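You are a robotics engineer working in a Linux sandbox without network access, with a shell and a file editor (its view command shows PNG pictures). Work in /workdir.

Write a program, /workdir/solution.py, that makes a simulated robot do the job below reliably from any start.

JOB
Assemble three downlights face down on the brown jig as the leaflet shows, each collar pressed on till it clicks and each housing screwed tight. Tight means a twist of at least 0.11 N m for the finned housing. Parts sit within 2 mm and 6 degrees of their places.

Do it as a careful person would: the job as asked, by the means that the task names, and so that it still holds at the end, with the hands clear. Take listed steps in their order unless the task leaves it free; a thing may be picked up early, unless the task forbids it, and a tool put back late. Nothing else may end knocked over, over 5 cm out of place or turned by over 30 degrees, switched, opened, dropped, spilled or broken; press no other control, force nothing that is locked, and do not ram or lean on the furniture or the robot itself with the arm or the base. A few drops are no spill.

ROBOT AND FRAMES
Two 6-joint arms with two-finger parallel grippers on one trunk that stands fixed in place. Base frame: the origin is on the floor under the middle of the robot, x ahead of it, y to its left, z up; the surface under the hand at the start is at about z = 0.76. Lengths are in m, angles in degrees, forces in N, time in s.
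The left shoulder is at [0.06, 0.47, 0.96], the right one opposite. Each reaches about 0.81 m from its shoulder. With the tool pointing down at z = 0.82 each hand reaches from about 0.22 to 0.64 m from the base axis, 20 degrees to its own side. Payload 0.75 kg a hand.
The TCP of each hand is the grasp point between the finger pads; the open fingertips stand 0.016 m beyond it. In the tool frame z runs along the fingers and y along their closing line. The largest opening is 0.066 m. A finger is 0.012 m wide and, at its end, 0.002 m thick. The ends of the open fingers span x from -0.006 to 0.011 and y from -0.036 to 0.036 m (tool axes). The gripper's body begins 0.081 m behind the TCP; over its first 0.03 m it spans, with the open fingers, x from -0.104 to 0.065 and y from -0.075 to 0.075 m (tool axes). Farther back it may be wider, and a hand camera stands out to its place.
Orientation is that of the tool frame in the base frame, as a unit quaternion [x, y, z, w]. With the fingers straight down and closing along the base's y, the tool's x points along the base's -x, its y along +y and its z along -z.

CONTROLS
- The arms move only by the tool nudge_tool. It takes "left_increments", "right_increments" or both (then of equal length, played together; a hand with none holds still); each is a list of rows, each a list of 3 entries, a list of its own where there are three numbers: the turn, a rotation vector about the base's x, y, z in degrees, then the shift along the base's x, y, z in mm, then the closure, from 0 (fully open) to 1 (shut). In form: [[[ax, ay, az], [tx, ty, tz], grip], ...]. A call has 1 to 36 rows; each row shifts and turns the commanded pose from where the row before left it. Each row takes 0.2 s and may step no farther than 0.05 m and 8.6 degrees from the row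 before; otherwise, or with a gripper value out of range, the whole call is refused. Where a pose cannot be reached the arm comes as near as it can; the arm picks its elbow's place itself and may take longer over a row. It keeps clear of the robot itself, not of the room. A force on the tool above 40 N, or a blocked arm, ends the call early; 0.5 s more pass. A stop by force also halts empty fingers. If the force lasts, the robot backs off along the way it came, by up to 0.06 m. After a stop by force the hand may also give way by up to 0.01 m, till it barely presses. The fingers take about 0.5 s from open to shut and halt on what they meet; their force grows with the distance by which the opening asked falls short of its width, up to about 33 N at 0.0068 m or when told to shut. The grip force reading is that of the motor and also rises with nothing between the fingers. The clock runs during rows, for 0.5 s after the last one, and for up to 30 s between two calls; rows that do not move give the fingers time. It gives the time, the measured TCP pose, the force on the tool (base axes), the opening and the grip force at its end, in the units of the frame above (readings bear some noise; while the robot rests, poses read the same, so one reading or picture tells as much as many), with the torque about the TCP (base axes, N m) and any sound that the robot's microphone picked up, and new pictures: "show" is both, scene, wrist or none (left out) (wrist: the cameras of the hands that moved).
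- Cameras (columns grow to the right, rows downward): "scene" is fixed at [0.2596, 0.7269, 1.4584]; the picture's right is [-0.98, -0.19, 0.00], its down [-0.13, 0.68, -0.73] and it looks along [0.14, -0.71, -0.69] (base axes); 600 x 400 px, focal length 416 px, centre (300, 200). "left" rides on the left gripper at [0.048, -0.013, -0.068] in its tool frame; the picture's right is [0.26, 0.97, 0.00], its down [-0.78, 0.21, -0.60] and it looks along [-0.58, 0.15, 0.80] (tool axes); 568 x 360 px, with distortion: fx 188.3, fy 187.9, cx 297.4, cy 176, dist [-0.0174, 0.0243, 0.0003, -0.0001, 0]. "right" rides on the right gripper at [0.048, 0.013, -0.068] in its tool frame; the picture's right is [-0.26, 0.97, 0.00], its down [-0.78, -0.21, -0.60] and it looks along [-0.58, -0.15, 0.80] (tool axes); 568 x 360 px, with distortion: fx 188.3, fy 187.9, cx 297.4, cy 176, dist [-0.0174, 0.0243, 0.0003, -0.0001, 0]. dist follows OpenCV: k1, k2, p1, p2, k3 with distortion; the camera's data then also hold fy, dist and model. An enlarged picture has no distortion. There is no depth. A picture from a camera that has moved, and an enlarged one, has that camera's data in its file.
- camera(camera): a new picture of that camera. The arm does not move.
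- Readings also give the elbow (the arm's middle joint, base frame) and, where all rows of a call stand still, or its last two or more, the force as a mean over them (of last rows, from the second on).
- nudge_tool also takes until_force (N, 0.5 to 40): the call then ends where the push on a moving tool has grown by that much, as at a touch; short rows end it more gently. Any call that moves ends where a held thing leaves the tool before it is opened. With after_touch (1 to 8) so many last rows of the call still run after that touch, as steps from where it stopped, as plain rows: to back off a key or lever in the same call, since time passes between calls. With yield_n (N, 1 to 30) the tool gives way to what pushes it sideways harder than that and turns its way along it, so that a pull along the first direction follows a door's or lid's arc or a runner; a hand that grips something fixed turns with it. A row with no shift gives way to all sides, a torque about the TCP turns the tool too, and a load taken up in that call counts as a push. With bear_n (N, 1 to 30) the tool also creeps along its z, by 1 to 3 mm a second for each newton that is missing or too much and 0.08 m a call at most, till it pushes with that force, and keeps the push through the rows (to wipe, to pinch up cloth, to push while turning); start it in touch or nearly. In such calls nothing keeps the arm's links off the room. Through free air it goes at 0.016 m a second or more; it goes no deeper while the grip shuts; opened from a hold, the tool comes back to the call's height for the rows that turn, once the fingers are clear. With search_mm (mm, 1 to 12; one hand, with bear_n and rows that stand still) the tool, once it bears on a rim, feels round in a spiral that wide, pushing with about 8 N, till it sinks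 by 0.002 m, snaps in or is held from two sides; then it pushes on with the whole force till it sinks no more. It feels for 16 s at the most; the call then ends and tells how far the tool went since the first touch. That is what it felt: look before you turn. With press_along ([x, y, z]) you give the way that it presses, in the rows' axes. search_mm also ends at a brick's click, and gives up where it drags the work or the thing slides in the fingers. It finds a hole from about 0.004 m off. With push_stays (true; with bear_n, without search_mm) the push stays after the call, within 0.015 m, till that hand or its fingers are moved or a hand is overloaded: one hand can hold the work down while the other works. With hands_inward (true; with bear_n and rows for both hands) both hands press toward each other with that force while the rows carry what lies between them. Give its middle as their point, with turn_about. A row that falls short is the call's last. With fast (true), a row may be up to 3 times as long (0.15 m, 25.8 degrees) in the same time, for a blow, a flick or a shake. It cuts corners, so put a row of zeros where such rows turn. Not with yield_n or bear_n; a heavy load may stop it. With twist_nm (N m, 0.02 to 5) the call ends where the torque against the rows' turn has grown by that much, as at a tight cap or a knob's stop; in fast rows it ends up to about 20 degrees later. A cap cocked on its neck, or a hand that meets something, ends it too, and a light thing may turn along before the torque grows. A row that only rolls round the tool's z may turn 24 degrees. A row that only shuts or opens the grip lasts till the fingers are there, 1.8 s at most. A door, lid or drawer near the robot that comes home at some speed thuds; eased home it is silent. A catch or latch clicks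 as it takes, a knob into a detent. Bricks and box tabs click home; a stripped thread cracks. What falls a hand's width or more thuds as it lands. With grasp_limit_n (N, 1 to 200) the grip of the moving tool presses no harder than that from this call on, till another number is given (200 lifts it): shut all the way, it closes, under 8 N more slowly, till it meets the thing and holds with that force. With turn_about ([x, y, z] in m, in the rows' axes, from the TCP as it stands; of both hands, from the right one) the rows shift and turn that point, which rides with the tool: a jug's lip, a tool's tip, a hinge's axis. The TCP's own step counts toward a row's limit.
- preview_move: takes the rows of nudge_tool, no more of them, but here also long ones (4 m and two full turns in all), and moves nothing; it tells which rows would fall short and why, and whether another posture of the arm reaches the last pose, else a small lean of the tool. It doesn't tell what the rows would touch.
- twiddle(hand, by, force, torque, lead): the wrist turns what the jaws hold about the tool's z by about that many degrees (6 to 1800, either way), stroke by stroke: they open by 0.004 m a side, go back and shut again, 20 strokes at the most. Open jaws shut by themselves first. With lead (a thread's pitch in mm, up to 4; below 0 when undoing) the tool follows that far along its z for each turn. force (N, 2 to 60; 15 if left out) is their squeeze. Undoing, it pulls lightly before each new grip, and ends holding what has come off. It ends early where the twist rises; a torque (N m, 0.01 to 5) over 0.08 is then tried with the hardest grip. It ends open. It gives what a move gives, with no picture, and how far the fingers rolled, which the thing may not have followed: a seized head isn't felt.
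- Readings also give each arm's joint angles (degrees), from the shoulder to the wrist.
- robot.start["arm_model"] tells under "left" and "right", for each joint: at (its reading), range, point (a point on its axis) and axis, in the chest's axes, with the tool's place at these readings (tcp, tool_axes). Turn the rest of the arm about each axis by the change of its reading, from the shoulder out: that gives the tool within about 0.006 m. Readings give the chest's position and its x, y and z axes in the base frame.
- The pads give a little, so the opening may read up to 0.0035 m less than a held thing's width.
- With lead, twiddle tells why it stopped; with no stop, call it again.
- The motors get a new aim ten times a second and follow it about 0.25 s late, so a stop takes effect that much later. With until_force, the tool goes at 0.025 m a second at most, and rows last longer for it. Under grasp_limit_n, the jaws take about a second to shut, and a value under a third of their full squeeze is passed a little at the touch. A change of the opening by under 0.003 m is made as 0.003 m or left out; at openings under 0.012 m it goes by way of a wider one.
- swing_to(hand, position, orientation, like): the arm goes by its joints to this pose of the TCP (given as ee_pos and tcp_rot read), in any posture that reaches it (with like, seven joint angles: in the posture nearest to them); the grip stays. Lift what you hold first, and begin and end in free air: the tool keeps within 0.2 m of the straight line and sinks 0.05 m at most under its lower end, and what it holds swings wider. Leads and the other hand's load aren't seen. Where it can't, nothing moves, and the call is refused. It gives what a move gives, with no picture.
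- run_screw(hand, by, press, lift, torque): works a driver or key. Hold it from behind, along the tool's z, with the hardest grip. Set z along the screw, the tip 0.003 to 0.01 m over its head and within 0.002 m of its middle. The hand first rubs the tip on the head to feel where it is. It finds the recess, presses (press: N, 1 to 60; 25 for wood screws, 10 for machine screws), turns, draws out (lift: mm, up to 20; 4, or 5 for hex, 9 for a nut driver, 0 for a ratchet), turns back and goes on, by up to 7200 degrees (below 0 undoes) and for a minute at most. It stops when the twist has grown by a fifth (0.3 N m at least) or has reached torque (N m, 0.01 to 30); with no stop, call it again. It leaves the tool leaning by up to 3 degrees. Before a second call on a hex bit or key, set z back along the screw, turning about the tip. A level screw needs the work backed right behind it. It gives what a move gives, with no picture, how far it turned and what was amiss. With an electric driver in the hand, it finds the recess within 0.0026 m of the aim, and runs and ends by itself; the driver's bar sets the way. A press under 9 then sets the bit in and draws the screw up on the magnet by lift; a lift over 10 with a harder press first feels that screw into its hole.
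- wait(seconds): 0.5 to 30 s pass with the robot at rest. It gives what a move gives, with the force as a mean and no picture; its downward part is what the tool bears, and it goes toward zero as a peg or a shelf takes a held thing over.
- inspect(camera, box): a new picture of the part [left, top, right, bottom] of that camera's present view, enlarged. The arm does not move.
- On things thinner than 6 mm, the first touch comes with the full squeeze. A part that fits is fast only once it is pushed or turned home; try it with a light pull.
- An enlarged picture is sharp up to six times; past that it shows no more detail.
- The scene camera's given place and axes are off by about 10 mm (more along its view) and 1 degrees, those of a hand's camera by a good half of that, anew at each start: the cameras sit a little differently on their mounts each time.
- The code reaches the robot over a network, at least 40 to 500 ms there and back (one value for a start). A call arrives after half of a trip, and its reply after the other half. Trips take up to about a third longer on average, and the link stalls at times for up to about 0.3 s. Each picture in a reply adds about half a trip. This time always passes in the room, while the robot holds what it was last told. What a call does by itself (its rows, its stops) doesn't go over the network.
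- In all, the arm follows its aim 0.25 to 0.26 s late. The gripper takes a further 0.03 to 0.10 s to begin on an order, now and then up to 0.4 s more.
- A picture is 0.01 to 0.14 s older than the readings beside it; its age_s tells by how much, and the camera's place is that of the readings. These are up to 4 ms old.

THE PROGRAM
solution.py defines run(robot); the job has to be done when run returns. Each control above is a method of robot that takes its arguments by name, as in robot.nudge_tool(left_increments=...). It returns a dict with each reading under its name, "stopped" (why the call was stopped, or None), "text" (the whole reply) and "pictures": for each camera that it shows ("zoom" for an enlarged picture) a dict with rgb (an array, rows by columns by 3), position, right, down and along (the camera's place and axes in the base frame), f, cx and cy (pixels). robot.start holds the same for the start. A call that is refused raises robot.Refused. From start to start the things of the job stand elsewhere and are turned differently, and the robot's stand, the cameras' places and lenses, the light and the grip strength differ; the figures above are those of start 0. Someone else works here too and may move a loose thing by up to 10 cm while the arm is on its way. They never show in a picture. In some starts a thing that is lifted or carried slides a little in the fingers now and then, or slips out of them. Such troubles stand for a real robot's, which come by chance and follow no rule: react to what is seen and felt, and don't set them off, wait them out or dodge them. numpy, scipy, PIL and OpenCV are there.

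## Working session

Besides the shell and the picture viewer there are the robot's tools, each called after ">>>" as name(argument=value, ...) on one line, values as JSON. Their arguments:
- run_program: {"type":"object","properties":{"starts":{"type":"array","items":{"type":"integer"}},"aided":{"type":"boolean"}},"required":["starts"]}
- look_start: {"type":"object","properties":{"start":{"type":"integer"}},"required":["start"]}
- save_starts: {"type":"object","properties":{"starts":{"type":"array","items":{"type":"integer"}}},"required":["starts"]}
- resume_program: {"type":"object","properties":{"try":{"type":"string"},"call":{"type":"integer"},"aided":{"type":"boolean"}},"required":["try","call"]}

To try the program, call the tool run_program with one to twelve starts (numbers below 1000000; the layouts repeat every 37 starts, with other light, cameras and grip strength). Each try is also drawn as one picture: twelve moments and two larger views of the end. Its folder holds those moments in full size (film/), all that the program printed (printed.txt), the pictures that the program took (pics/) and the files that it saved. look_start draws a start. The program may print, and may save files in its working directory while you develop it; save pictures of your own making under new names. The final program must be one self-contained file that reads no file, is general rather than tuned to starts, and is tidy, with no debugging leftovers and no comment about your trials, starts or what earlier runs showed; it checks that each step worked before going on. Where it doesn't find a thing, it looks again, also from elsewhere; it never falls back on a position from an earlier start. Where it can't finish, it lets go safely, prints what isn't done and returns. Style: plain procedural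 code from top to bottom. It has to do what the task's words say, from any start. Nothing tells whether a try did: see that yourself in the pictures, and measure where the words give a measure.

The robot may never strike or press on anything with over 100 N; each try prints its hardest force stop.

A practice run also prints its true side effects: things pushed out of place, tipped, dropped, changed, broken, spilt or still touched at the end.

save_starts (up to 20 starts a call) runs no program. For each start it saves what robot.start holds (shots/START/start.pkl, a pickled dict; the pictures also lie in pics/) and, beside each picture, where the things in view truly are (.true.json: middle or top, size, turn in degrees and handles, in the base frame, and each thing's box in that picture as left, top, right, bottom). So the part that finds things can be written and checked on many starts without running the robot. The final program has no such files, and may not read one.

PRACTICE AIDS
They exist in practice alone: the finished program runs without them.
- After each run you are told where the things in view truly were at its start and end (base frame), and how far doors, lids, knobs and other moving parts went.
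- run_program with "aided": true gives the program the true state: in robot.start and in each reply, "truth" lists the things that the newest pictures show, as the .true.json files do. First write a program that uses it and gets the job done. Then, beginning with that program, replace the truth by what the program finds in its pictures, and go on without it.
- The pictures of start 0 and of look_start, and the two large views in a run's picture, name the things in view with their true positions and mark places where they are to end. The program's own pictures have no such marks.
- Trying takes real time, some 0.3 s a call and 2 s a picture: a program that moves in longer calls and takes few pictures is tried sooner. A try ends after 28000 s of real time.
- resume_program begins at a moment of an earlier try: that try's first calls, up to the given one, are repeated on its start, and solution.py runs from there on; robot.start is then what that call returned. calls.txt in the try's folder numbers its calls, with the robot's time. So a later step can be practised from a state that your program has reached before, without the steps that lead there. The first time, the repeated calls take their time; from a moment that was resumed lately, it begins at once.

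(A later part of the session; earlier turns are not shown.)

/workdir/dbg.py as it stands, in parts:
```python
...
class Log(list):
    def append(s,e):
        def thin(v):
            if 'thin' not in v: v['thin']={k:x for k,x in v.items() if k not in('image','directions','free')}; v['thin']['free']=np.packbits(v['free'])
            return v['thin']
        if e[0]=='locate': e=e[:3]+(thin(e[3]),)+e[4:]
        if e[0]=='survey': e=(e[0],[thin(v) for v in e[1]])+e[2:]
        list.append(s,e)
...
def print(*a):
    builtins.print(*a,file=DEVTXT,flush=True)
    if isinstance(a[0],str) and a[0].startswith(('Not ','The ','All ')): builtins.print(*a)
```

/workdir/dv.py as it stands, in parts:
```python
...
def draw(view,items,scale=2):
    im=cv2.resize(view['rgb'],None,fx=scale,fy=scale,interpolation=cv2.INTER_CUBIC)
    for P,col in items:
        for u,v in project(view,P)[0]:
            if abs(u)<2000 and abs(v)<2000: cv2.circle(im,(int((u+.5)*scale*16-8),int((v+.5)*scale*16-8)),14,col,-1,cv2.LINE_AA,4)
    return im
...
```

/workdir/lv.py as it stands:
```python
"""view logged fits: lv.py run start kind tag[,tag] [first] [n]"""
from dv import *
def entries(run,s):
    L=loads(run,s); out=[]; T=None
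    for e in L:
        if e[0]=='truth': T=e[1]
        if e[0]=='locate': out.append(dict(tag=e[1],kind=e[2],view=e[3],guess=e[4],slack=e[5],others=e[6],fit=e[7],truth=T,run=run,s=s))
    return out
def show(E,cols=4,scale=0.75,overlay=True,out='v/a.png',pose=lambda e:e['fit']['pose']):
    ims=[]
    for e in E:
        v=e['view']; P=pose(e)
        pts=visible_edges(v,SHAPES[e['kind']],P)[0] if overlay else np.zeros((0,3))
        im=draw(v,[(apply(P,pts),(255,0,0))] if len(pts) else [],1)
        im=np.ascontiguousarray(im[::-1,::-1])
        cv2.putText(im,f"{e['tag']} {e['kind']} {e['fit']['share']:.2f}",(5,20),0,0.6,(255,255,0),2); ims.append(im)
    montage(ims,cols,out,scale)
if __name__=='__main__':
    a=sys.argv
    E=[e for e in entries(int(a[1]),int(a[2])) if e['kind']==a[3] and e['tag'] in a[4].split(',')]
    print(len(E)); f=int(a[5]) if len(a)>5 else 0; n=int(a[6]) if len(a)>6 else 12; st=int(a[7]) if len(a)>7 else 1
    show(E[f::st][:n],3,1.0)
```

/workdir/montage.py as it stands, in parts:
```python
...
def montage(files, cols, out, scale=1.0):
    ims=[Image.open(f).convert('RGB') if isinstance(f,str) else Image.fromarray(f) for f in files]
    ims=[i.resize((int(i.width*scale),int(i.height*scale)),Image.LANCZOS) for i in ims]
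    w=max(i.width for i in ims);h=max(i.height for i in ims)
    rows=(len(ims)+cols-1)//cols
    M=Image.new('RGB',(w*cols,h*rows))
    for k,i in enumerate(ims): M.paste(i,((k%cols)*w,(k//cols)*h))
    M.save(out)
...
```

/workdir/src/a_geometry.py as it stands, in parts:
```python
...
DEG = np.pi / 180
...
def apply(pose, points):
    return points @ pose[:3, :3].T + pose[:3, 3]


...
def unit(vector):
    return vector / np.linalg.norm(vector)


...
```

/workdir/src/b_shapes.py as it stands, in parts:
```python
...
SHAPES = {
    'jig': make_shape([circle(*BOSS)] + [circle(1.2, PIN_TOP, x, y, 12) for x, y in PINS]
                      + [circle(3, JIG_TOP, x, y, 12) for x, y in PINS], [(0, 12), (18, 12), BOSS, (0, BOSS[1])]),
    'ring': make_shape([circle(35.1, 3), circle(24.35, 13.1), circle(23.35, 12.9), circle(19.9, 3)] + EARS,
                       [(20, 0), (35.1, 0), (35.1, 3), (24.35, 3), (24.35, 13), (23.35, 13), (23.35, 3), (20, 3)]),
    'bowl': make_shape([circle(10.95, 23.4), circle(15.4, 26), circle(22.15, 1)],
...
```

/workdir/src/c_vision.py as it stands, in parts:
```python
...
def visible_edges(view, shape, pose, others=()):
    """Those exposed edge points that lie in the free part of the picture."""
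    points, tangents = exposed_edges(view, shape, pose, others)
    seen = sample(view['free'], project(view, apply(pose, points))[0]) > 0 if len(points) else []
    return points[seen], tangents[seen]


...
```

```bash
cd /workdir; python3 - <<'E'
from lv import *
F=[e for e in entries(38,16) if e['kind']=='lens' and e['tag']=='after' and e['slack'][0]<0.004]
ims=[]
for e in F[1:5]:
    v=e['view']; P=e['fit']['pose']; d=unit(v['camera'][:3,3]-P[:3,3]); print(round(e['fit']['share'],2),'az',np.arctan2(d[1],d[0])/DEG,'polar',np.arccos(d[2])/DEG)
show(F[1:5],4,0.8,overlay=False)
E
awk '/^collar/{n++} n==4' runs/038_start44/dev.txt | head -30 | cut -c1-170 | grep -v "base "; grep -B3 -A2 -h miss runs/038_start44/dev.txt runs/038_start19/dev.txt | cut -c1-150 | grep -v "fetch\|held"
```

```text
0.61 az -157.38795862960163 polar 22.025855256566953
0.27 az -101.73807187432338 polar 32.20946041535613
0.58 az 148.3457581171286 polar 31.988146266148636
0.76 az 179.3504352505385 polar 40.59889506104833
collar [ 0.32 -0.07  0.76] left 3.8 [-60. -40.  15.] None t=694.1 call=394 cpu=88
     fetch  collar 0.86 [ 0.85  1.86 -1.46  0.23  0.    0.  ]
     fetch  collar 0.93 [-0.17 -0.02  0.35 -0.01 -0.11 -0.02]
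   miss [ 0.41  0.28 -2.31]
   width 0.037 [ 0.07 -0.6  -0.69 -0.33 -0.07 -0.17]
     held  collar 0.88 [ 0.51  0.33  0.46 -0.33  0.26  0.01]
     held  collar 0.9 [ 0.14  0.56  0.01  0.18 -0.15 -0.  ]
   aim [ 0.55 -0.06 18.88]
     held  collar 0.91 [ 0.12  0.9  -1.92  0.53  0.5  -0.  ]
   down [ 0.04 -1.46  3.81] off 3.9 rin(521,40,12-25,t0,y-90) bow(521,39,15-41,t0) len(521,40,38-49,t0) col(521,39,35-58,t0)
     held  collar 0.91 [ 0.39  0.41 -0.12  0.07 -0.13  0.01]
   aim [-1.09 -1.3  17.38]
     held  collar 0.9 [-0.04  0.34 -0.04  0.38  1.34 -0.01]
   down [ 1.58 -0.1   5.68] off 6.0 rin(521,40,12-25,t0,y-90) bow(521,39,15-42,t1) len(521,39,38-49,t1) col(523,40,40-64,t1)
     held  collar 0.91 [ 0.2   0.93  0.32  0.13  0.   -0.  ]
   aim [ 2.89 -2.01 21.71]
     held  collar 0.94 [ 0.13  0.71 -0.1   0.28  0.07  0.01]
   down [-0.53 -1.08  6.52] off 6.7 rin(521,40,12-25,t0,y-90) bow(521,38,14-45,t5) len(522,36,39-52,t5) col(521,39,41-64,t1)
     held  collar 0.91 [ 0.48  0.28 -0.19 -0.03 -0.19 -0.  ]
   aim [ 0.11 -2.07 19.25]
     held  collar 0.89 [ 0.07  0.71 -0.05  0.2   0.04  0.  ]
lens [0.6  0.01 0.76] left 19.7 [-30. -40.  40.] [ 0.32 -0.12  0.76] t=289.5 call=164 cpu=58
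   miss [-0.94  0.5  -2.37]
   width 0.0252 [ 0.78 -0.96  0.93 -0.26 -0.36 -0.16]
--
collar [ 0.32 -0.07  0.76] left 3.8 [-60. -40.  15.] None t=694.1 call=394 cpu=88
   miss [ 0.41  0.28 -2.31]
   width 0.037 [ 0.07 -0.6  -0.69 -0.33 -0.07 -0.17]
--
led [ 0.67 -0.14  0.76] right 11.3 [30. 50. 32.] None t=825.8 call=469 cpu=100
   miss [-0.86 -0.29 -1.88]
   width 0.0285 [ 0.74 -0.04  1.06 -0.02 -0.27  0.09]
--
housing [ 0.32 -0.01  0.76] left 4.1 [-60. -40.  21.] None t=1042.8 call=571 cpu=108
   miss [-1.57  0.98 -1.54]
   width 0.0525 [-0.12 -0.47 -0.11 -0.24 -0.04  0.12]
--
housing [ 0.73 -0.21  0.76] right 12.1 [20. 20. 40.] [ 0.32 -0.    0.76] t=1216.6 call=648 cpu=112
   miss [ 0.37 -0.23 -4.47]
   miss [-0.33  0.23 -2.47]
   miss [-0.53 -0.35 -2.77]
   width 0.0529 [ 0.2   0.11 -0.67  0.53 -0.24  0.16]
--
housing [ 0.58 -0.05  0.76] right 7.1 [40. 20. 27.] None t=1123.0 call=589 cpu=101
   miss [-0.59 -0.87 -1.87]
   miss [0.83 1.04 1.52]
   miss [-0.21 -1.02 -2.9 ]
   width 0.0534 [-0.92 -0.05 -2.67  0.07 -0.13  0.07]
```

View /workdir/v/a.png

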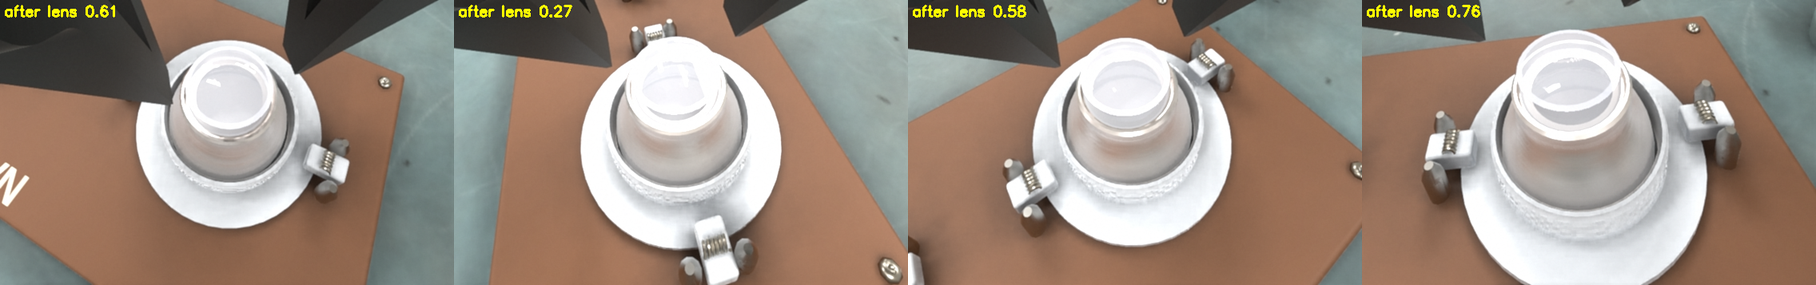

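```bash
cd /workdir; awk '/^collar/{n++} n==4' runs/038_start44/dev.txt | sed -n 5,42p | cut -c1-190; head -2 runs/038_start44/dev.txt; python3 - <<'E'
from lv import *
E=entries(38,44)
idx=[i for i,e in enumerate(E) if e['kind']=='collar' and e['tag']=='held']
idx=idx[-9:-5]
ims=[]
for i in idx:
    e,b=E[i],E[i+1]; v=e['view']; P=e['fit']['pose']; B=b['fit']['pose']
    im=draw(v,[(apply(P,visible_edges(v,SHAPES['collar'],P)[0]),(255,0,0)),(apply(B,visible_edges(v,SHAPES['ring'],B,[(SHAPES['collar'],P),(SHAPES['bowl'],b['others'][0])])[0]),(0,255,0))],1.5)
    ims.append(np.ascontiguousarray(im[::-1,::-1]))
montage(ims,2,'v/a.png',1.0)
E
```

```text
   width 0.037 [ 0.07 -0.6  -0.69 -0.33 -0.07 -0.17]
     held  collar 0.88 [ 0.51  0.33  0.46 -0.33  0.26  0.01]
     base  ring 0.81 [ 0.62  0.08  0.26  0.05  0.01 -0.14]
     held  collar 0.9 [ 0.14  0.56  0.01  0.18 -0.15 -0.  ]
     base  ring 0.81 [ 0.39  0.34  0.31  0.07  0.   -0.12]
   aim [ 0.55 -0.06 18.88]
     held  collar 0.91 [ 0.12  0.9  -1.92  0.53  0.5  -0.  ]
     base  ring 0.75 [ 0.46  0.45 -1.08  0.16 -0.   -0.26]
   down [ 0.04 -1.46  3.81] off 3.9 rin(521,40,12-25,t0,y-90) bow(521,39,15-41,t0) len(521,40,38-49,t0) col(521,39,35-58,t0)
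     held  collar 0.91 [ 0.39  0.41 -0.12  0.07 -0.13  0.01]
     base  ring 0.75 [ 0.37 -0.09  0.3   0.08 -0.   -0.19]
   aim [-1.09 -1.3  17.38]
     held  collar 0.9 [-0.04  0.34 -0.04  0.38  1.34 -0.01]
     base  ring 0.75 [ 0.64  0.07  0.32  0.15  0.01 -0.05]
   down [ 1.58 -0.1   5.68] off 6.0 rin(521,40,12-25,t0,y-90) bow(521,39,15-42,t1) len(521,39,38-49,t1) col(523,40,40-64,t1)
     held  collar 0.91 [ 0.2   0.93  0.32  0.13  0.   -0.  ]
     base  ring 0.81 [ 0.29  0.32  0.34  0.04 -0.05 -0.04]
   aim [ 2.89 -2.01 21.71]
     held  collar 0.94 [ 0.13  0.71 -0.1   0.28  0.07  0.01]
     base  ring 0.73 [ 0.73 -0.    0.07  0.16  0.02  0.  ]
   down [-0.53 -1.08  6.52] off 6.7 rin(521,40,12-25,t0,y-90) bow(521,38,14-45,t5) len(522,36,39-52,t5) col(521,39,41-64,t1)
     held  collar 0.91 [ 0.48  0.28 -0.19 -0.03 -0.19 -0.  ]
     base  ring 0.76 [ 0.5   0.13  0.17  0.04 -0.02 -0.08]
   aim [ 0.11 -2.07 19.25]
     held  collar 0.89 [ 0.07  0.71 -0.05  0.2   0.04  0.  ]
     base  ring 0.78 [ 0.19  0.76  0.25  0.09 -0.04 -0.1 ]
   down [-0.55 -0.05  0.42] off 0.5 rin(520,40,12-25,t0,y-90) bow(520,40,15-41,t0) len(520,40,38-49,t0) col(520,41,35-58,t0)
     base  ring 0.73 [ 0.21  0.63  0.25  0.02 -0.12 -0.04]
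     after  collar 0.86 [-0.11 -0.64 -0.19  0.06 -0.12 -0.  ]
   after [-0.11 -0.64 -0.19] off -0.1 rin(520,40,12-25,t0,y-90) bow(520,40,15-41,t0) len(520,40,38-49,t0) col(520,40,35-58,t0)
     base  ring 0.76 [ 0.25  0.69  0.1  -0.06 -0.19 -0.06]
   touch [ 0.41 -0.08  0.93] left 21.0
   HEARD heard: snap
   press 20 [ 7.1  -5.07  1.35] [-7.3, 7.5, 19.8]
led [ 0.44 -0.04  0.76] right 0.4 [10. 30.  0.] None t=764.4 call=434 cpu=94
     fetch  led 0.88 [ 0.48 -0.6  -0.71 -0.04 -0.11  0.01]
     fetch  led 0.91 [ 0.07 -0.14  0.24 -0.06 -0.2   0.  ]
   width 0.0289 [-0.04 -0.22 -0.75 -0.07  0.    0.04]
left 20 [0.5 0.7 0.3 0.3 0.6 0.5 0.9 0.6 0.7 0.4] [ 0.63 -0.49  0.41 -1.73 -0.59  2.57] [ 5.06  9.28 -0.77] [ 2.5   4.53  3.15  0.57  0.17 -0.2 ]
right 20 [0.4 0.6 0.5 0.4 0.6 0.4 0.5 0.3 0.6 0.4] [ 0.09  0.19 -0.3   0.16  0.88 -1.12] [9.38 7.76 0.6 ] [-6.5   6.59 15.88  0.03  0.1   0.02]
```

View /workdir/v/a.png

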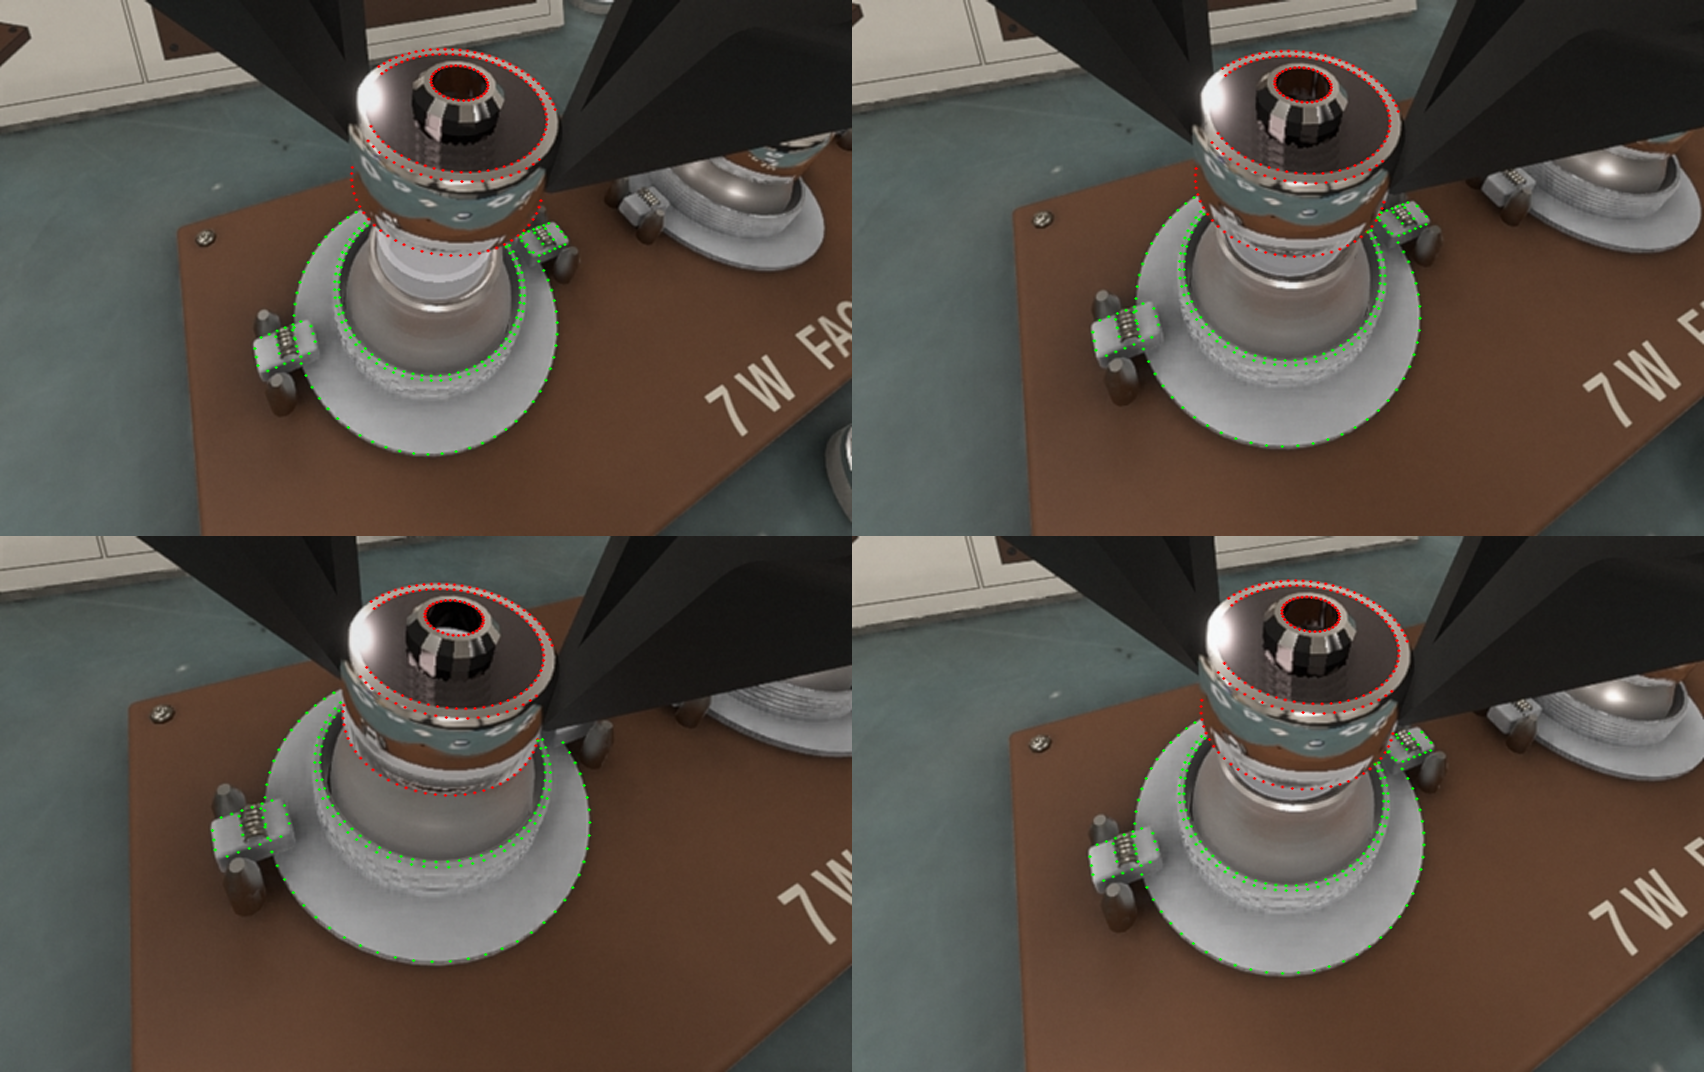

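```bash
cd /workdir && ls && wc -l src/*.py && cat build.sh
```

```text
E32.pkl
__pycache__
arms26.pkl
ba1.pkl
ba1.py
ba2.py
ba3.py
build.sh
cal15.py
dbg.py
devlib.py
dv.py
e_touch.py
exp.py
f1.py
kin.py
lv.py
m1.py
m2.py
m3.py
m4.py
m5.py
m6.py
m7.py
m8.py
montage.py
mv1.py
old
p1.py
p2.py
p3.py
p4.py
pics
q1.py
q10.py
q2.py
q3.py
q4.py
q5.py
q6.py
q7.py
q8.py
q9.py
r1.py
r2.py
r3.py
r4.py
r5.py
r6.py
r7.py
r8.py
res8.pkl
rings.pkl
runs
s1.py
s10.py
s11.py
s12.py
s13.py
s14.py
s2.py
s3.py
s4.py
s5.py
s6.py
s7.py
s8.py
s9.py
seg.py
shots
solution.py
src
st.py
start0
t1.py
t10.py
t2.py
t3.py
t4.py
t5.py
t6.py
t7.py
t8.py
t9.py
tv.py
v
world10.pkl
world11.pkl
world13.pkl
world14.pkl
world16.pkl
world19.pkl
world4.pkl
world8.pkl
world9.pkl
  105 src/a_geometry.py
  109 src/b_shapes.py
  132 src/c_vision.py
  243 src/d_arm.py
  123 src/e_calibration.py
  161 src/f_survey.py
  182 src/g_plan.py
  365 src/h_handle.py
  132 src/i_run.py
 1552 total
#!/bin/bash
cd /workdir
if [ "$1" = final ]; then cat src/*.py | grep -v '#dev$' > solution.py; else cat src/*.py dbg.py > solution.py; fi
python3 -m py_compile solution.py && wc -l solution.py
```

```bash
cd /workdir && cat src/a_geometry.py src/b_shapes.py src/c_vision.py
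```

```text
"""Assembles three downlights on their jig with two arms and their wrist cameras."""
import cv2
import numpy as np
from scipy.ndimage import map_coordinates, maximum_filter
from scipy.optimize import least_squares
from scipy.spatial.transform import Rotation

MM = 0.001
DEG = np.pi / 180
UP = np.array([0.0, 0.0, 1.0])
TABLE = 0.76


# ---------------------------------------------------------------- frames and kinematics

UPPER_ARM, FOREARM, HAND = 0.30585, 0.3, 0.1998
FINGERTIP = 0.016
ELBOW_BEND = 11.227


def frame(position=(0, 0, 0), turn=(0, 0, 0)):
    """A 4 x 4 pose from a position and a rotation vector or matrix."""
    pose = np.eye(4)
    turn = np.asarray(turn, float)
    pose[:3, :3] = turn if turn.ndim == 2 else cv2.Rodrigues(turn)[0]
    pose[:3, 3] = position
    return pose


def inverse(pose):
    return frame(-pose[:3, 3] @ pose[:3, :3], pose[:3, :3].T)


def apply(pose, points):
    return points @ pose[:3, :3].T + pose[:3, 3]


def shifted(pose, shift):
    return frame(pose[:3, 3] + shift, pose[:3, :3])


def difference(pose, origin):
    """Shift and rotation vector that take origin to pose, in the axes they are given in."""
    turn = Rotation.from_matrix(pose[:3, :3] @ origin[:3, :3].T).as_rotvec()
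    return np.r_[pose[:3, 3] - origin[:3, 3], turn]


def unit(vector):
    return vector / np.linalg.norm(vector)


def wrap(angle, period=2 * np.pi):
    return (angle + period / 2) % period - period / 2


def heading_of(pose):
    return np.arctan2(pose[1, 0], pose[0, 0])


def levelled(pose):
    return frame(pose[:3, 3], heading_of(pose) * UP)


def about_y(angle):
    c, s = np.cos(angle), np.sin(angle)
    return np.array([[c, 0, s], [0, 1, 0], [-s, 0, c]])


def about_z(angle):
    c, s = np.cos(angle), np.sin(angle)
    return np.array([[c, -s, 0], [s, c, 0], [0, 0, 1]])


def leaning(heading, lean):
    """Tool axes with the fingers down, leaning toward a heading, and a level closing line."""
    return about_z(heading) @ about_y(np.pi - lean)


def forward(shoulder, q):
    """Pose of the TCP and the arm's Jacobian at the joint angles q."""
    base = about_z(q[0])
    upper = base @ about_y(q[1])
    fore = upper @ about_y(q[2])
    rolled = fore @ about_z(q[3])
    hand = rolled @ about_y(q[4]) @ about_z(q[5])
    elbow = shoulder + UPPER_ARM * upper[:, 2]
    wrist = elbow + FOREARM * fore[:, 2]
    tcp = wrist + HAND * hand[:, 2]
    axes = np.array([UP, base[:, 1], base[:, 1], fore[:, 2], rolled[:, 1], hand[:, 2]])
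    levers = tcp - np.array([shoulder, shoulder, elbow, wrist, wrist, wrist])
    return frame(tcp, hand), np.hstack([np.cross(axes, levers), axes]).T


def backward(shoulder, pose):
    """Joint angles for a TCP pose; a pose beyond reach gives a straight elbow."""
    wrist = pose[:3, 3] - HAND * pose[:3, 2] - shoulder
    bend = np.clip((wrist @ wrist - UPPER_ARM ** 2 - FOREARM ** 2) / (2 * UPPER_ARM * FOREARM), -1, 1)
    swing, elbow = np.arctan2(wrist[1], wrist[0]), np.arccos(bend)
    lift = (np.arctan2(np.hypot(wrist[0], wrist[1]), wrist[2])
            - np.arctan2(FOREARM * np.sin(elbow), UPPER_ARM + FOREARM * bend))
    m = (about_z(swing) @ about_y(lift + elbow)).T @ pose[:3, :3]
    return np.array([swing, lift, elbow, np.arctan2(m[1, 2], m[0, 2]),
                     np.arccos(np.clip(m[2, 2], -1, 1)), np.arctan2(m[2, 1], -m[2, 0])])


# ---------------------------------------------------------------- what the things look like

CELL = 0.2 * MM


def circle(radius, height, x=0.0, y=0.0, count=72):
    """Points and tangents of a level circle; sizes in mm."""
    angle = np.arange(count) * 2 * np.pi / count
    c, s = np.cos(angle), np.sin(angle)
    return np.c_[radius * c + x, radius * s + y, np.full(count, height)] * MM, np.c_[-s, c, np.zeros(count)]


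def line(start, end, count):
    """Points and tangents of a straight edge, clear of its ends; sizes in mm."""
    start, end = np.array(start) * MM, np.array(end) * MM
    points = start + (end - start) * ((np.arange(count) + 1) / (count + 1))[:, None]
    return points, np.tile(unit(end - start), (count, 1))


def turned(edge, angle):
    return tuple(part @ about_z(angle).T for part in edge)


def make_shape(edges, profile=None):
    """A thing's visible edges and, for a round thing, the solid that its (r, z) profile sweeps."""
    shape = {'points': np.vstack([edge[0] for edge in edges]), 'tangents': np.vstack([edge[1] for edge in edges])}
    if profile:
        solid = np.zeros((350, 250), np.uint8)
        cv2.fillPoly(solid, [np.round(np.array(profile) * MM / CELL).astype(np.int32)], 1)
        shape['solid'] = cv2.erode(solid, np.ones((3, 3)))
        shape['radius'], shape['top'] = np.max(profile, axis=0) * MM
    return shape


def finger_shape(width):
    """The edges that outline both fingers, in the tool frame."""
    edges = []
    for side in (-1, 1):
        def at(x, y, z):
            return x, side * (width / MM / 2 + y), z
        edges += [line(at(8.1, 1.76, 16), at(14.3, 14.75, -14), 20), line(at(7.5, 0, 16), at(-1.5, 0, 16), 8),
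                  line(at(-1.8, 0, 16), at(-12.05, 2.75, -14), 20)]
    return make_shape(edges)


def finger_corners(width, side):
    """Corners of a block that holds one finger, in the tool frame."""
    corners = np.array([(8.2, 0, 16), (8.2, 1.8, 16), (-1.8, 0, 16), (-1.8, 1.8, 16),
                        (21, 5, -44), (21, 28, -44), (-22.5, 5, -44), (-22.5, 28, -44)]) * MM
    return (corners + [0, width / 2, 0]) * [1, side, 1]


JIG_NEAR, JIG_FAR, JIG_END, JIG_TOP, PITCH = -62.25, 52.35, 175.1, 12.0, 115.2
LOWER_EDGE, UPPER_EDGE, BOSS = 0.6, 10.9, (17.1, 17.9)


def jig_shape(eye, outline=False):
    """The jig's edges, or only its outline, as an eye at this place in the jig's frame sees them."""
    corners = [(JIG_NEAR, -JIG_END), (JIG_NEAR, JIG_END), (JIG_FAR, JIG_END), (JIG_FAR, -JIG_END)]
    beyond = [JIG_NEAR - eye[0] / MM, eye[1] / MM - JIG_END, eye[0] / MM - JIG_FAR, -JIG_END - eye[1] / MM]
    edges = [] if outline else [circle(*BOSS, y=k * PITCH, count=36) for k in (-1, 0, 1)]
    for k, count in enumerate((70, 24, 70, 24)):
        heights = [UPPER_EDGE] if beyond[k] < 25 else [LOWER_EDGE] if outline else [LOWER_EDGE, UPPER_EDGE]
        edges += [line((*corners[k], height), (*corners[(k + 1) % 4], height), count) for height in heights]
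    return make_shape(edges)


PINS = [(x, y) for x in (-7.75, 7.75) for y in (-40.6, 40.6)]
PIN_TOP = 24.9

LEAFLET_HALF, LEAFLET_SLOPE, LEAFLET_TOP = 210, 56.5 * DEG, 265
LEAFLET_SHAPE = make_shape([line((0, -LEAFLET_HALF, 1.3), (0, LEAFLET_HALF, 1.3), 40)] + [
    line((0, y, 1.3), (150 * np.cos(LEAFLET_SLOPE), y, 1.3 + 150 * np.sin(LEAFLET_SLOPE)), 30)
    for y in (-LEAFLET_HALF, LEAFLET_HALF)])

EAR = ([line((x, -4, z), (x, 4, z), 3) for x, z in ((30.9, 8.7), (35.1, 10.3), (39, 10.3), (43.9, 8.7))]
       + [line((31, y, 8.7), (44, y, 8.7), 6) for y in (-4, 4)])
EARS = EAR + [turned(edge, np.pi) for edge in EAR]
FIN = [line((13, -1.15, 62.3), (26.3, -1.15, 62.3), 4), line((13, 1.15, 62.3), (26.3, 1.15, 62.3), 4),
       line((26.85, -1.5, 62.3), (26.85, 1.5, 62.3), 2)]
FINS = [turned(edge, k * np.pi / 8) for k in range(16) for edge in FIN]
SHAPES = {
    'jig': make_shape([circle(*BOSS)] + [circle(1.2, PIN_TOP, x, y, 12) for x, y in PINS]
                      + [circle(3, JIG_TOP, x, y, 12) for x, y in PINS], [(0, 12), (18, 12), BOSS, (0, BOSS[1])]),
    'ring': make_shape([circle(35.1, 3), circle(24.35, 13.1), circle(23.35, 12.9), circle(19.9, 3)] + EARS,
                       [(20, 0), (35.1, 0), (35.1, 3), (24.35, 3), (24.35, 13), (23.35, 13), (23.35, 3), (20, 3)]),
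    'bowl': make_shape([circle(10.95, 23.4), circle(15.4, 26), circle(22.15, 1)],
                       [(0, 0), (22.1, 0), (21, 10), (15.4, 20), (15.4, 26), (14.2, 26), (14.2, 23.4), (0, 23.4)]),
    'lens': make_shape([circle(13.57, 8), circle(12.02, 8.15), circle(13.56, 0.66)],
                       [(0, 0), (13.55, 0), (13.55, 8), (0, 8)]),
    'collar': make_shape([circle(4.9, 22.85, count=36), circle(16, 17.9), circle(17.85, 17.9), circle(19, 0.35)],
                         [(0, 0), (19, 0), (17.85, 17.8), (8, 17.8), (6.1, 22.7), (0, 22.7)]),
    'led': make_shape([circle(10, 9.2), circle(15.03, 8.6), circle(15.1, 0.2)], [(0, 0), (15, 0), (15, 8.7), (0, 9)]),
    'housing': make_shape([circle(28.55, 1.9)] + FINS, [(0, 0), (28.5, 0), (26.3, 62), (0, 62)])}

# The leaflet's steps in their order. In mm: the width that the fingers read, the height of their tips on the
# part, how high over the table the part comes to rest at a station, and how far above that it is still free.
# Last, the share of its edges that a picture bears out when it is in plain view.
PARTS = {
    'ring': {'width': 48.6, 'hold': 4.2, 'seat': 12.0, 'free': 13, 'plain': 0.6},
    'bowl': {'width': 30.7, 'hold': 19.0, 'seat': 14.8, 'free': 12, 'plain': 0.7},
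    'lens': {'width': 25.4, 'hold': 4.2, 'seat': 38.2, 'free': 5, 'plain': 0.72},
    'collar': {'width': 36.5, 'hold': 6.0, 'seat': 35.0, 'free': 15, 'plain': 0.72},
    'led': {'width': 28.9, 'hold': 3.3, 'seat': 51.6, 'free': 7, 'plain': 0.72},
    'housing': {'width': 52.7, 'hold': 42.0, 'seat': 19.0, 'free': 9, 'plain': 0.8}}
COLLAR_SHOULDER, THREAD, SCREW_TRAVEL = 17.9 * MM, 1.5 * MM, 4 * MM
TWIST = {1: 0.2, -1: 0.45}  # N m at which a stroke ends, screwing down and undoing


# ---------------------------------------------------------------- fitting shapes to pictures

def project(view, points):
    """Pixels and depths of world points."""
    local = (points - view['camera'][:3, 3]) @ view['camera'][:3, :3]
    depth = local[..., 2]
    return local[..., :2] / np.maximum(depth, 1e-3)[..., None] * view['f'] + view['centre'], depth


def sample(image, pixels):
    """Values of an image at pixels of any shape; zero outside of it."""
    grid = pixels.reshape(-1, pixels.shape[-2], 2).astype(np.float32)
    values = cv2.remap(image, grid, None, cv2.INTER_LINEAR)
    return values.reshape(pixels.shape[:-1] + image.shape[2:])


def smooth(rgb, sigma):
    """The picture on a scale that gives edges in the shade the weight of those in the light."""
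    return cv2.GaussianBlur(np.sqrt(rgb.astype(np.float32) + 8), (0, 0), sigma)


def edge_directions(image, faint):
    """Per pixel, cosine and sine of twice the edge normal's angle, fading out on faint edges."""
    dx = cv2.Sobel(image, cv2.CV_32F, 1, 0, scale=0.125)
    dy = cv2.Sobel(image, cv2.CV_32F, 0, 1, scale=0.125)
    xx, yy, xy = (dx * dx).sum(2), (dy * dy).sum(2), (dx * dy).sum(2)
    return np.dstack([xx - yy, 2 * xy]) / (xx + yy + faint ** 2)[..., None]


def edge_normals(view, points, tangents):
    pixels = project(view, points)[0]
    along = project(view, points + 1e-4 * tangents)[0] - pixels
    along /= np.linalg.norm(along, axis=1, keepdims=True) + 1e-12
    return pixels, np.c_[-along[:, 1], along[:, 0]]


def hidden(points, eye, shape, pose):
    """Which points the solid of a round shape hides from the eye."""
    if 'solid' not in shape:
        return np.zeros(len(points), bool)
    local = inverse(pose)
    points, eye = apply(local, points), apply(local, eye)
    rays = (eye - points) / np.linalg.norm(eye - points, axis=1, keepdims=True)
    length = np.clip((shape['top'] - points[:, 2]) / np.maximum(rays[:, 2], 0.01), 2 * MM, 0.09).max()
    path = points[:, None] + rays[:, None] * np.arange(0.7 * MM, length, 0.7 * MM)[:, None]
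    cells = np.stack([np.hypot(path[..., 0], path[..., 1]), path[..., 2]], -1) / CELL
    return sample(shape['solid'], cells).max(1) > 0


def exposed_edges(view, shape, pose, others=()):
    """The edge points of a shape that no solid hides, and their tangents, in the shape's frame."""
    world = apply(pose, shape['points'])
    seen = project(view, world)[1] > 0.02
    for other, place in ((shape, pose), *others):
        seen &= ~hidden(world, view['camera'][:3, 3], other, place)
    return shape['points'][seen], shape['tangents'][seen]


def visible_edges(view, shape, pose, others=()):
    """Those exposed edge points that lie in the free part of the picture."""
    points, tangents = exposed_edges(view, shape, pose, others)
    seen = sample(view['free'], project(view, apply(pose, points))[0]) > 0 if len(points) else []
    return points[seen], tangents[seen]


def shift_grid(wide, long, step, high=0.0):
    """Shifts on a grid that spans so many mm to either side along x, y and z."""
    axes = [np.arange(-(half // step), half // step + 1) * step for half in (wide, long, high)]
    return np.stack(np.meshgrid(*axes), -1).reshape(-1, 3) * MM


def match(view, shape, pose, shifts, others=()):
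    """For each shift of the pose: how well the shape's edges lie along the picture's, and the share in view."""
    points, tangents = exposed_edges(view, shape, pose, others)
    if len(points) < 12:
        return np.zeros((2, len(shifts)))
    some = np.linspace(0, len(points) - 1, min(len(points), 101)).astype(int)
    world = apply(pose, points[some])
    normals = edge_normals(view, world, tangents[some] @ pose[:3, :3].T)[1]
    wanted = np.c_[normals[:, 0] ** 2 - normals[:, 1] ** 2, 2 * normals[:, 0] * normals[:, 1]]
    pixels = project(view, world + shifts[:, None])[0]
    free = sample(view['free'], pixels)
    agreement = ((sample(view['directions'], pixels) * wanted).sum(2) * free).mean(1)
    return agreement / (0.2 + 0.8 * free.mean(1)), free.mean(1)


def nearest_edges(view, pixels, normals, reach):
    """Distance along each normal to the best edge within reach, and how distinct that edge is."""
    steps = np.arange(-reach - 1.5, reach + 1.75, 0.5)
    tangents = np.c_[normals[:, 1], -normals[:, 0]]
    lines = pixels[:, None] + normals[:, None] * steps[:, None]
    profile = sum(sample(view['image'], lines + side * tangents[:, None]) for side in (-1.5, 0, 1.5)) / 3
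    slope = np.linalg.norm(profile[:, 4:] - profile[:, :-4], axis=2)
    usable = cv2.erode(sample(view['free'], lines), np.ones((1, 5)))[:, 3:-3] > 0
    before, here, after = slope[:, :-2], slope[:, 1:-1], slope[:, 2:]
    steps = steps[3:-3]
    peaks = (here >= before) & (here > after) & usable
    merit = peaks * np.sqrt(here) * np.exp(-(steps / reach) ** 2)
    best = np.arange(len(pixels)), merit.argmax(1)
    between = 0.25 * (before - after)[best] / np.minimum((before - 2 * here + after)[best], -1e-6)
    strength = (here * peaks)[best] ** 2
    return steps[best[1]] + np.clip(between, -0.5, 0.5), strength / (strength + 0.45 ** 2)


def refine(view, shape, guess, slack, reaches, others=(), start=None):
    """Fits a pose to the picture's edges; slack is how far the guess may be off, as shift and turn.

    The fit holds the pose, its covariance, and the share of the shape's visible edges that the
    picture bears out.
    """
    pose = guess if start is None else start
    for reach in reaches:
        points, tangents = visible_edges(view, shape, pose, others)
        if len(points) < 12:
            return {'pose': pose, 'share': 0.0, 'spread': np.diag(slack ** 2)}
        pixels, normals = edge_normals(view, apply(pose, points), tangents @ pose[:3, :3].T)
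        gaps, strength = nearest_edges(view, pixels, normals, reach)
        targets = pixels + normals * gaps[:, None]
        for _ in range(3):
            world = apply(pose, points)
            pixels, depth = project(view, world)
            gaps = ((targets - pixels) * normals).sum(1)
            toward = np.c_[normals * view['f'], -((pixels - view['centre']) * normals).sum(1)]
            toward = toward / depth[:, None] @ view['camera'][:3, :3].T
            slopes = np.c_[toward, np.cross(world - pose[:3, 3], toward)]
            weights = strength / (1 + (gaps / (0.25 * reach)) ** 2) / reach ** 2
            spread = np.linalg.inv(slopes.T @ (slopes * weights[:, None]) + np.diag(slack ** -2.0))
            step = spread @ (slopes.T @ (weights * gaps) - difference(pose, guess) / slack ** 2)
            pose = frame(pose[:3, 3] + step[:3], cv2.Rodrigues(step[3:])[0] @ pose[:3, :3])
    return {'pose': pose, 'share': float(np.mean(strength * (np.abs(gaps) < 1.2))), 'spread': spread}
```

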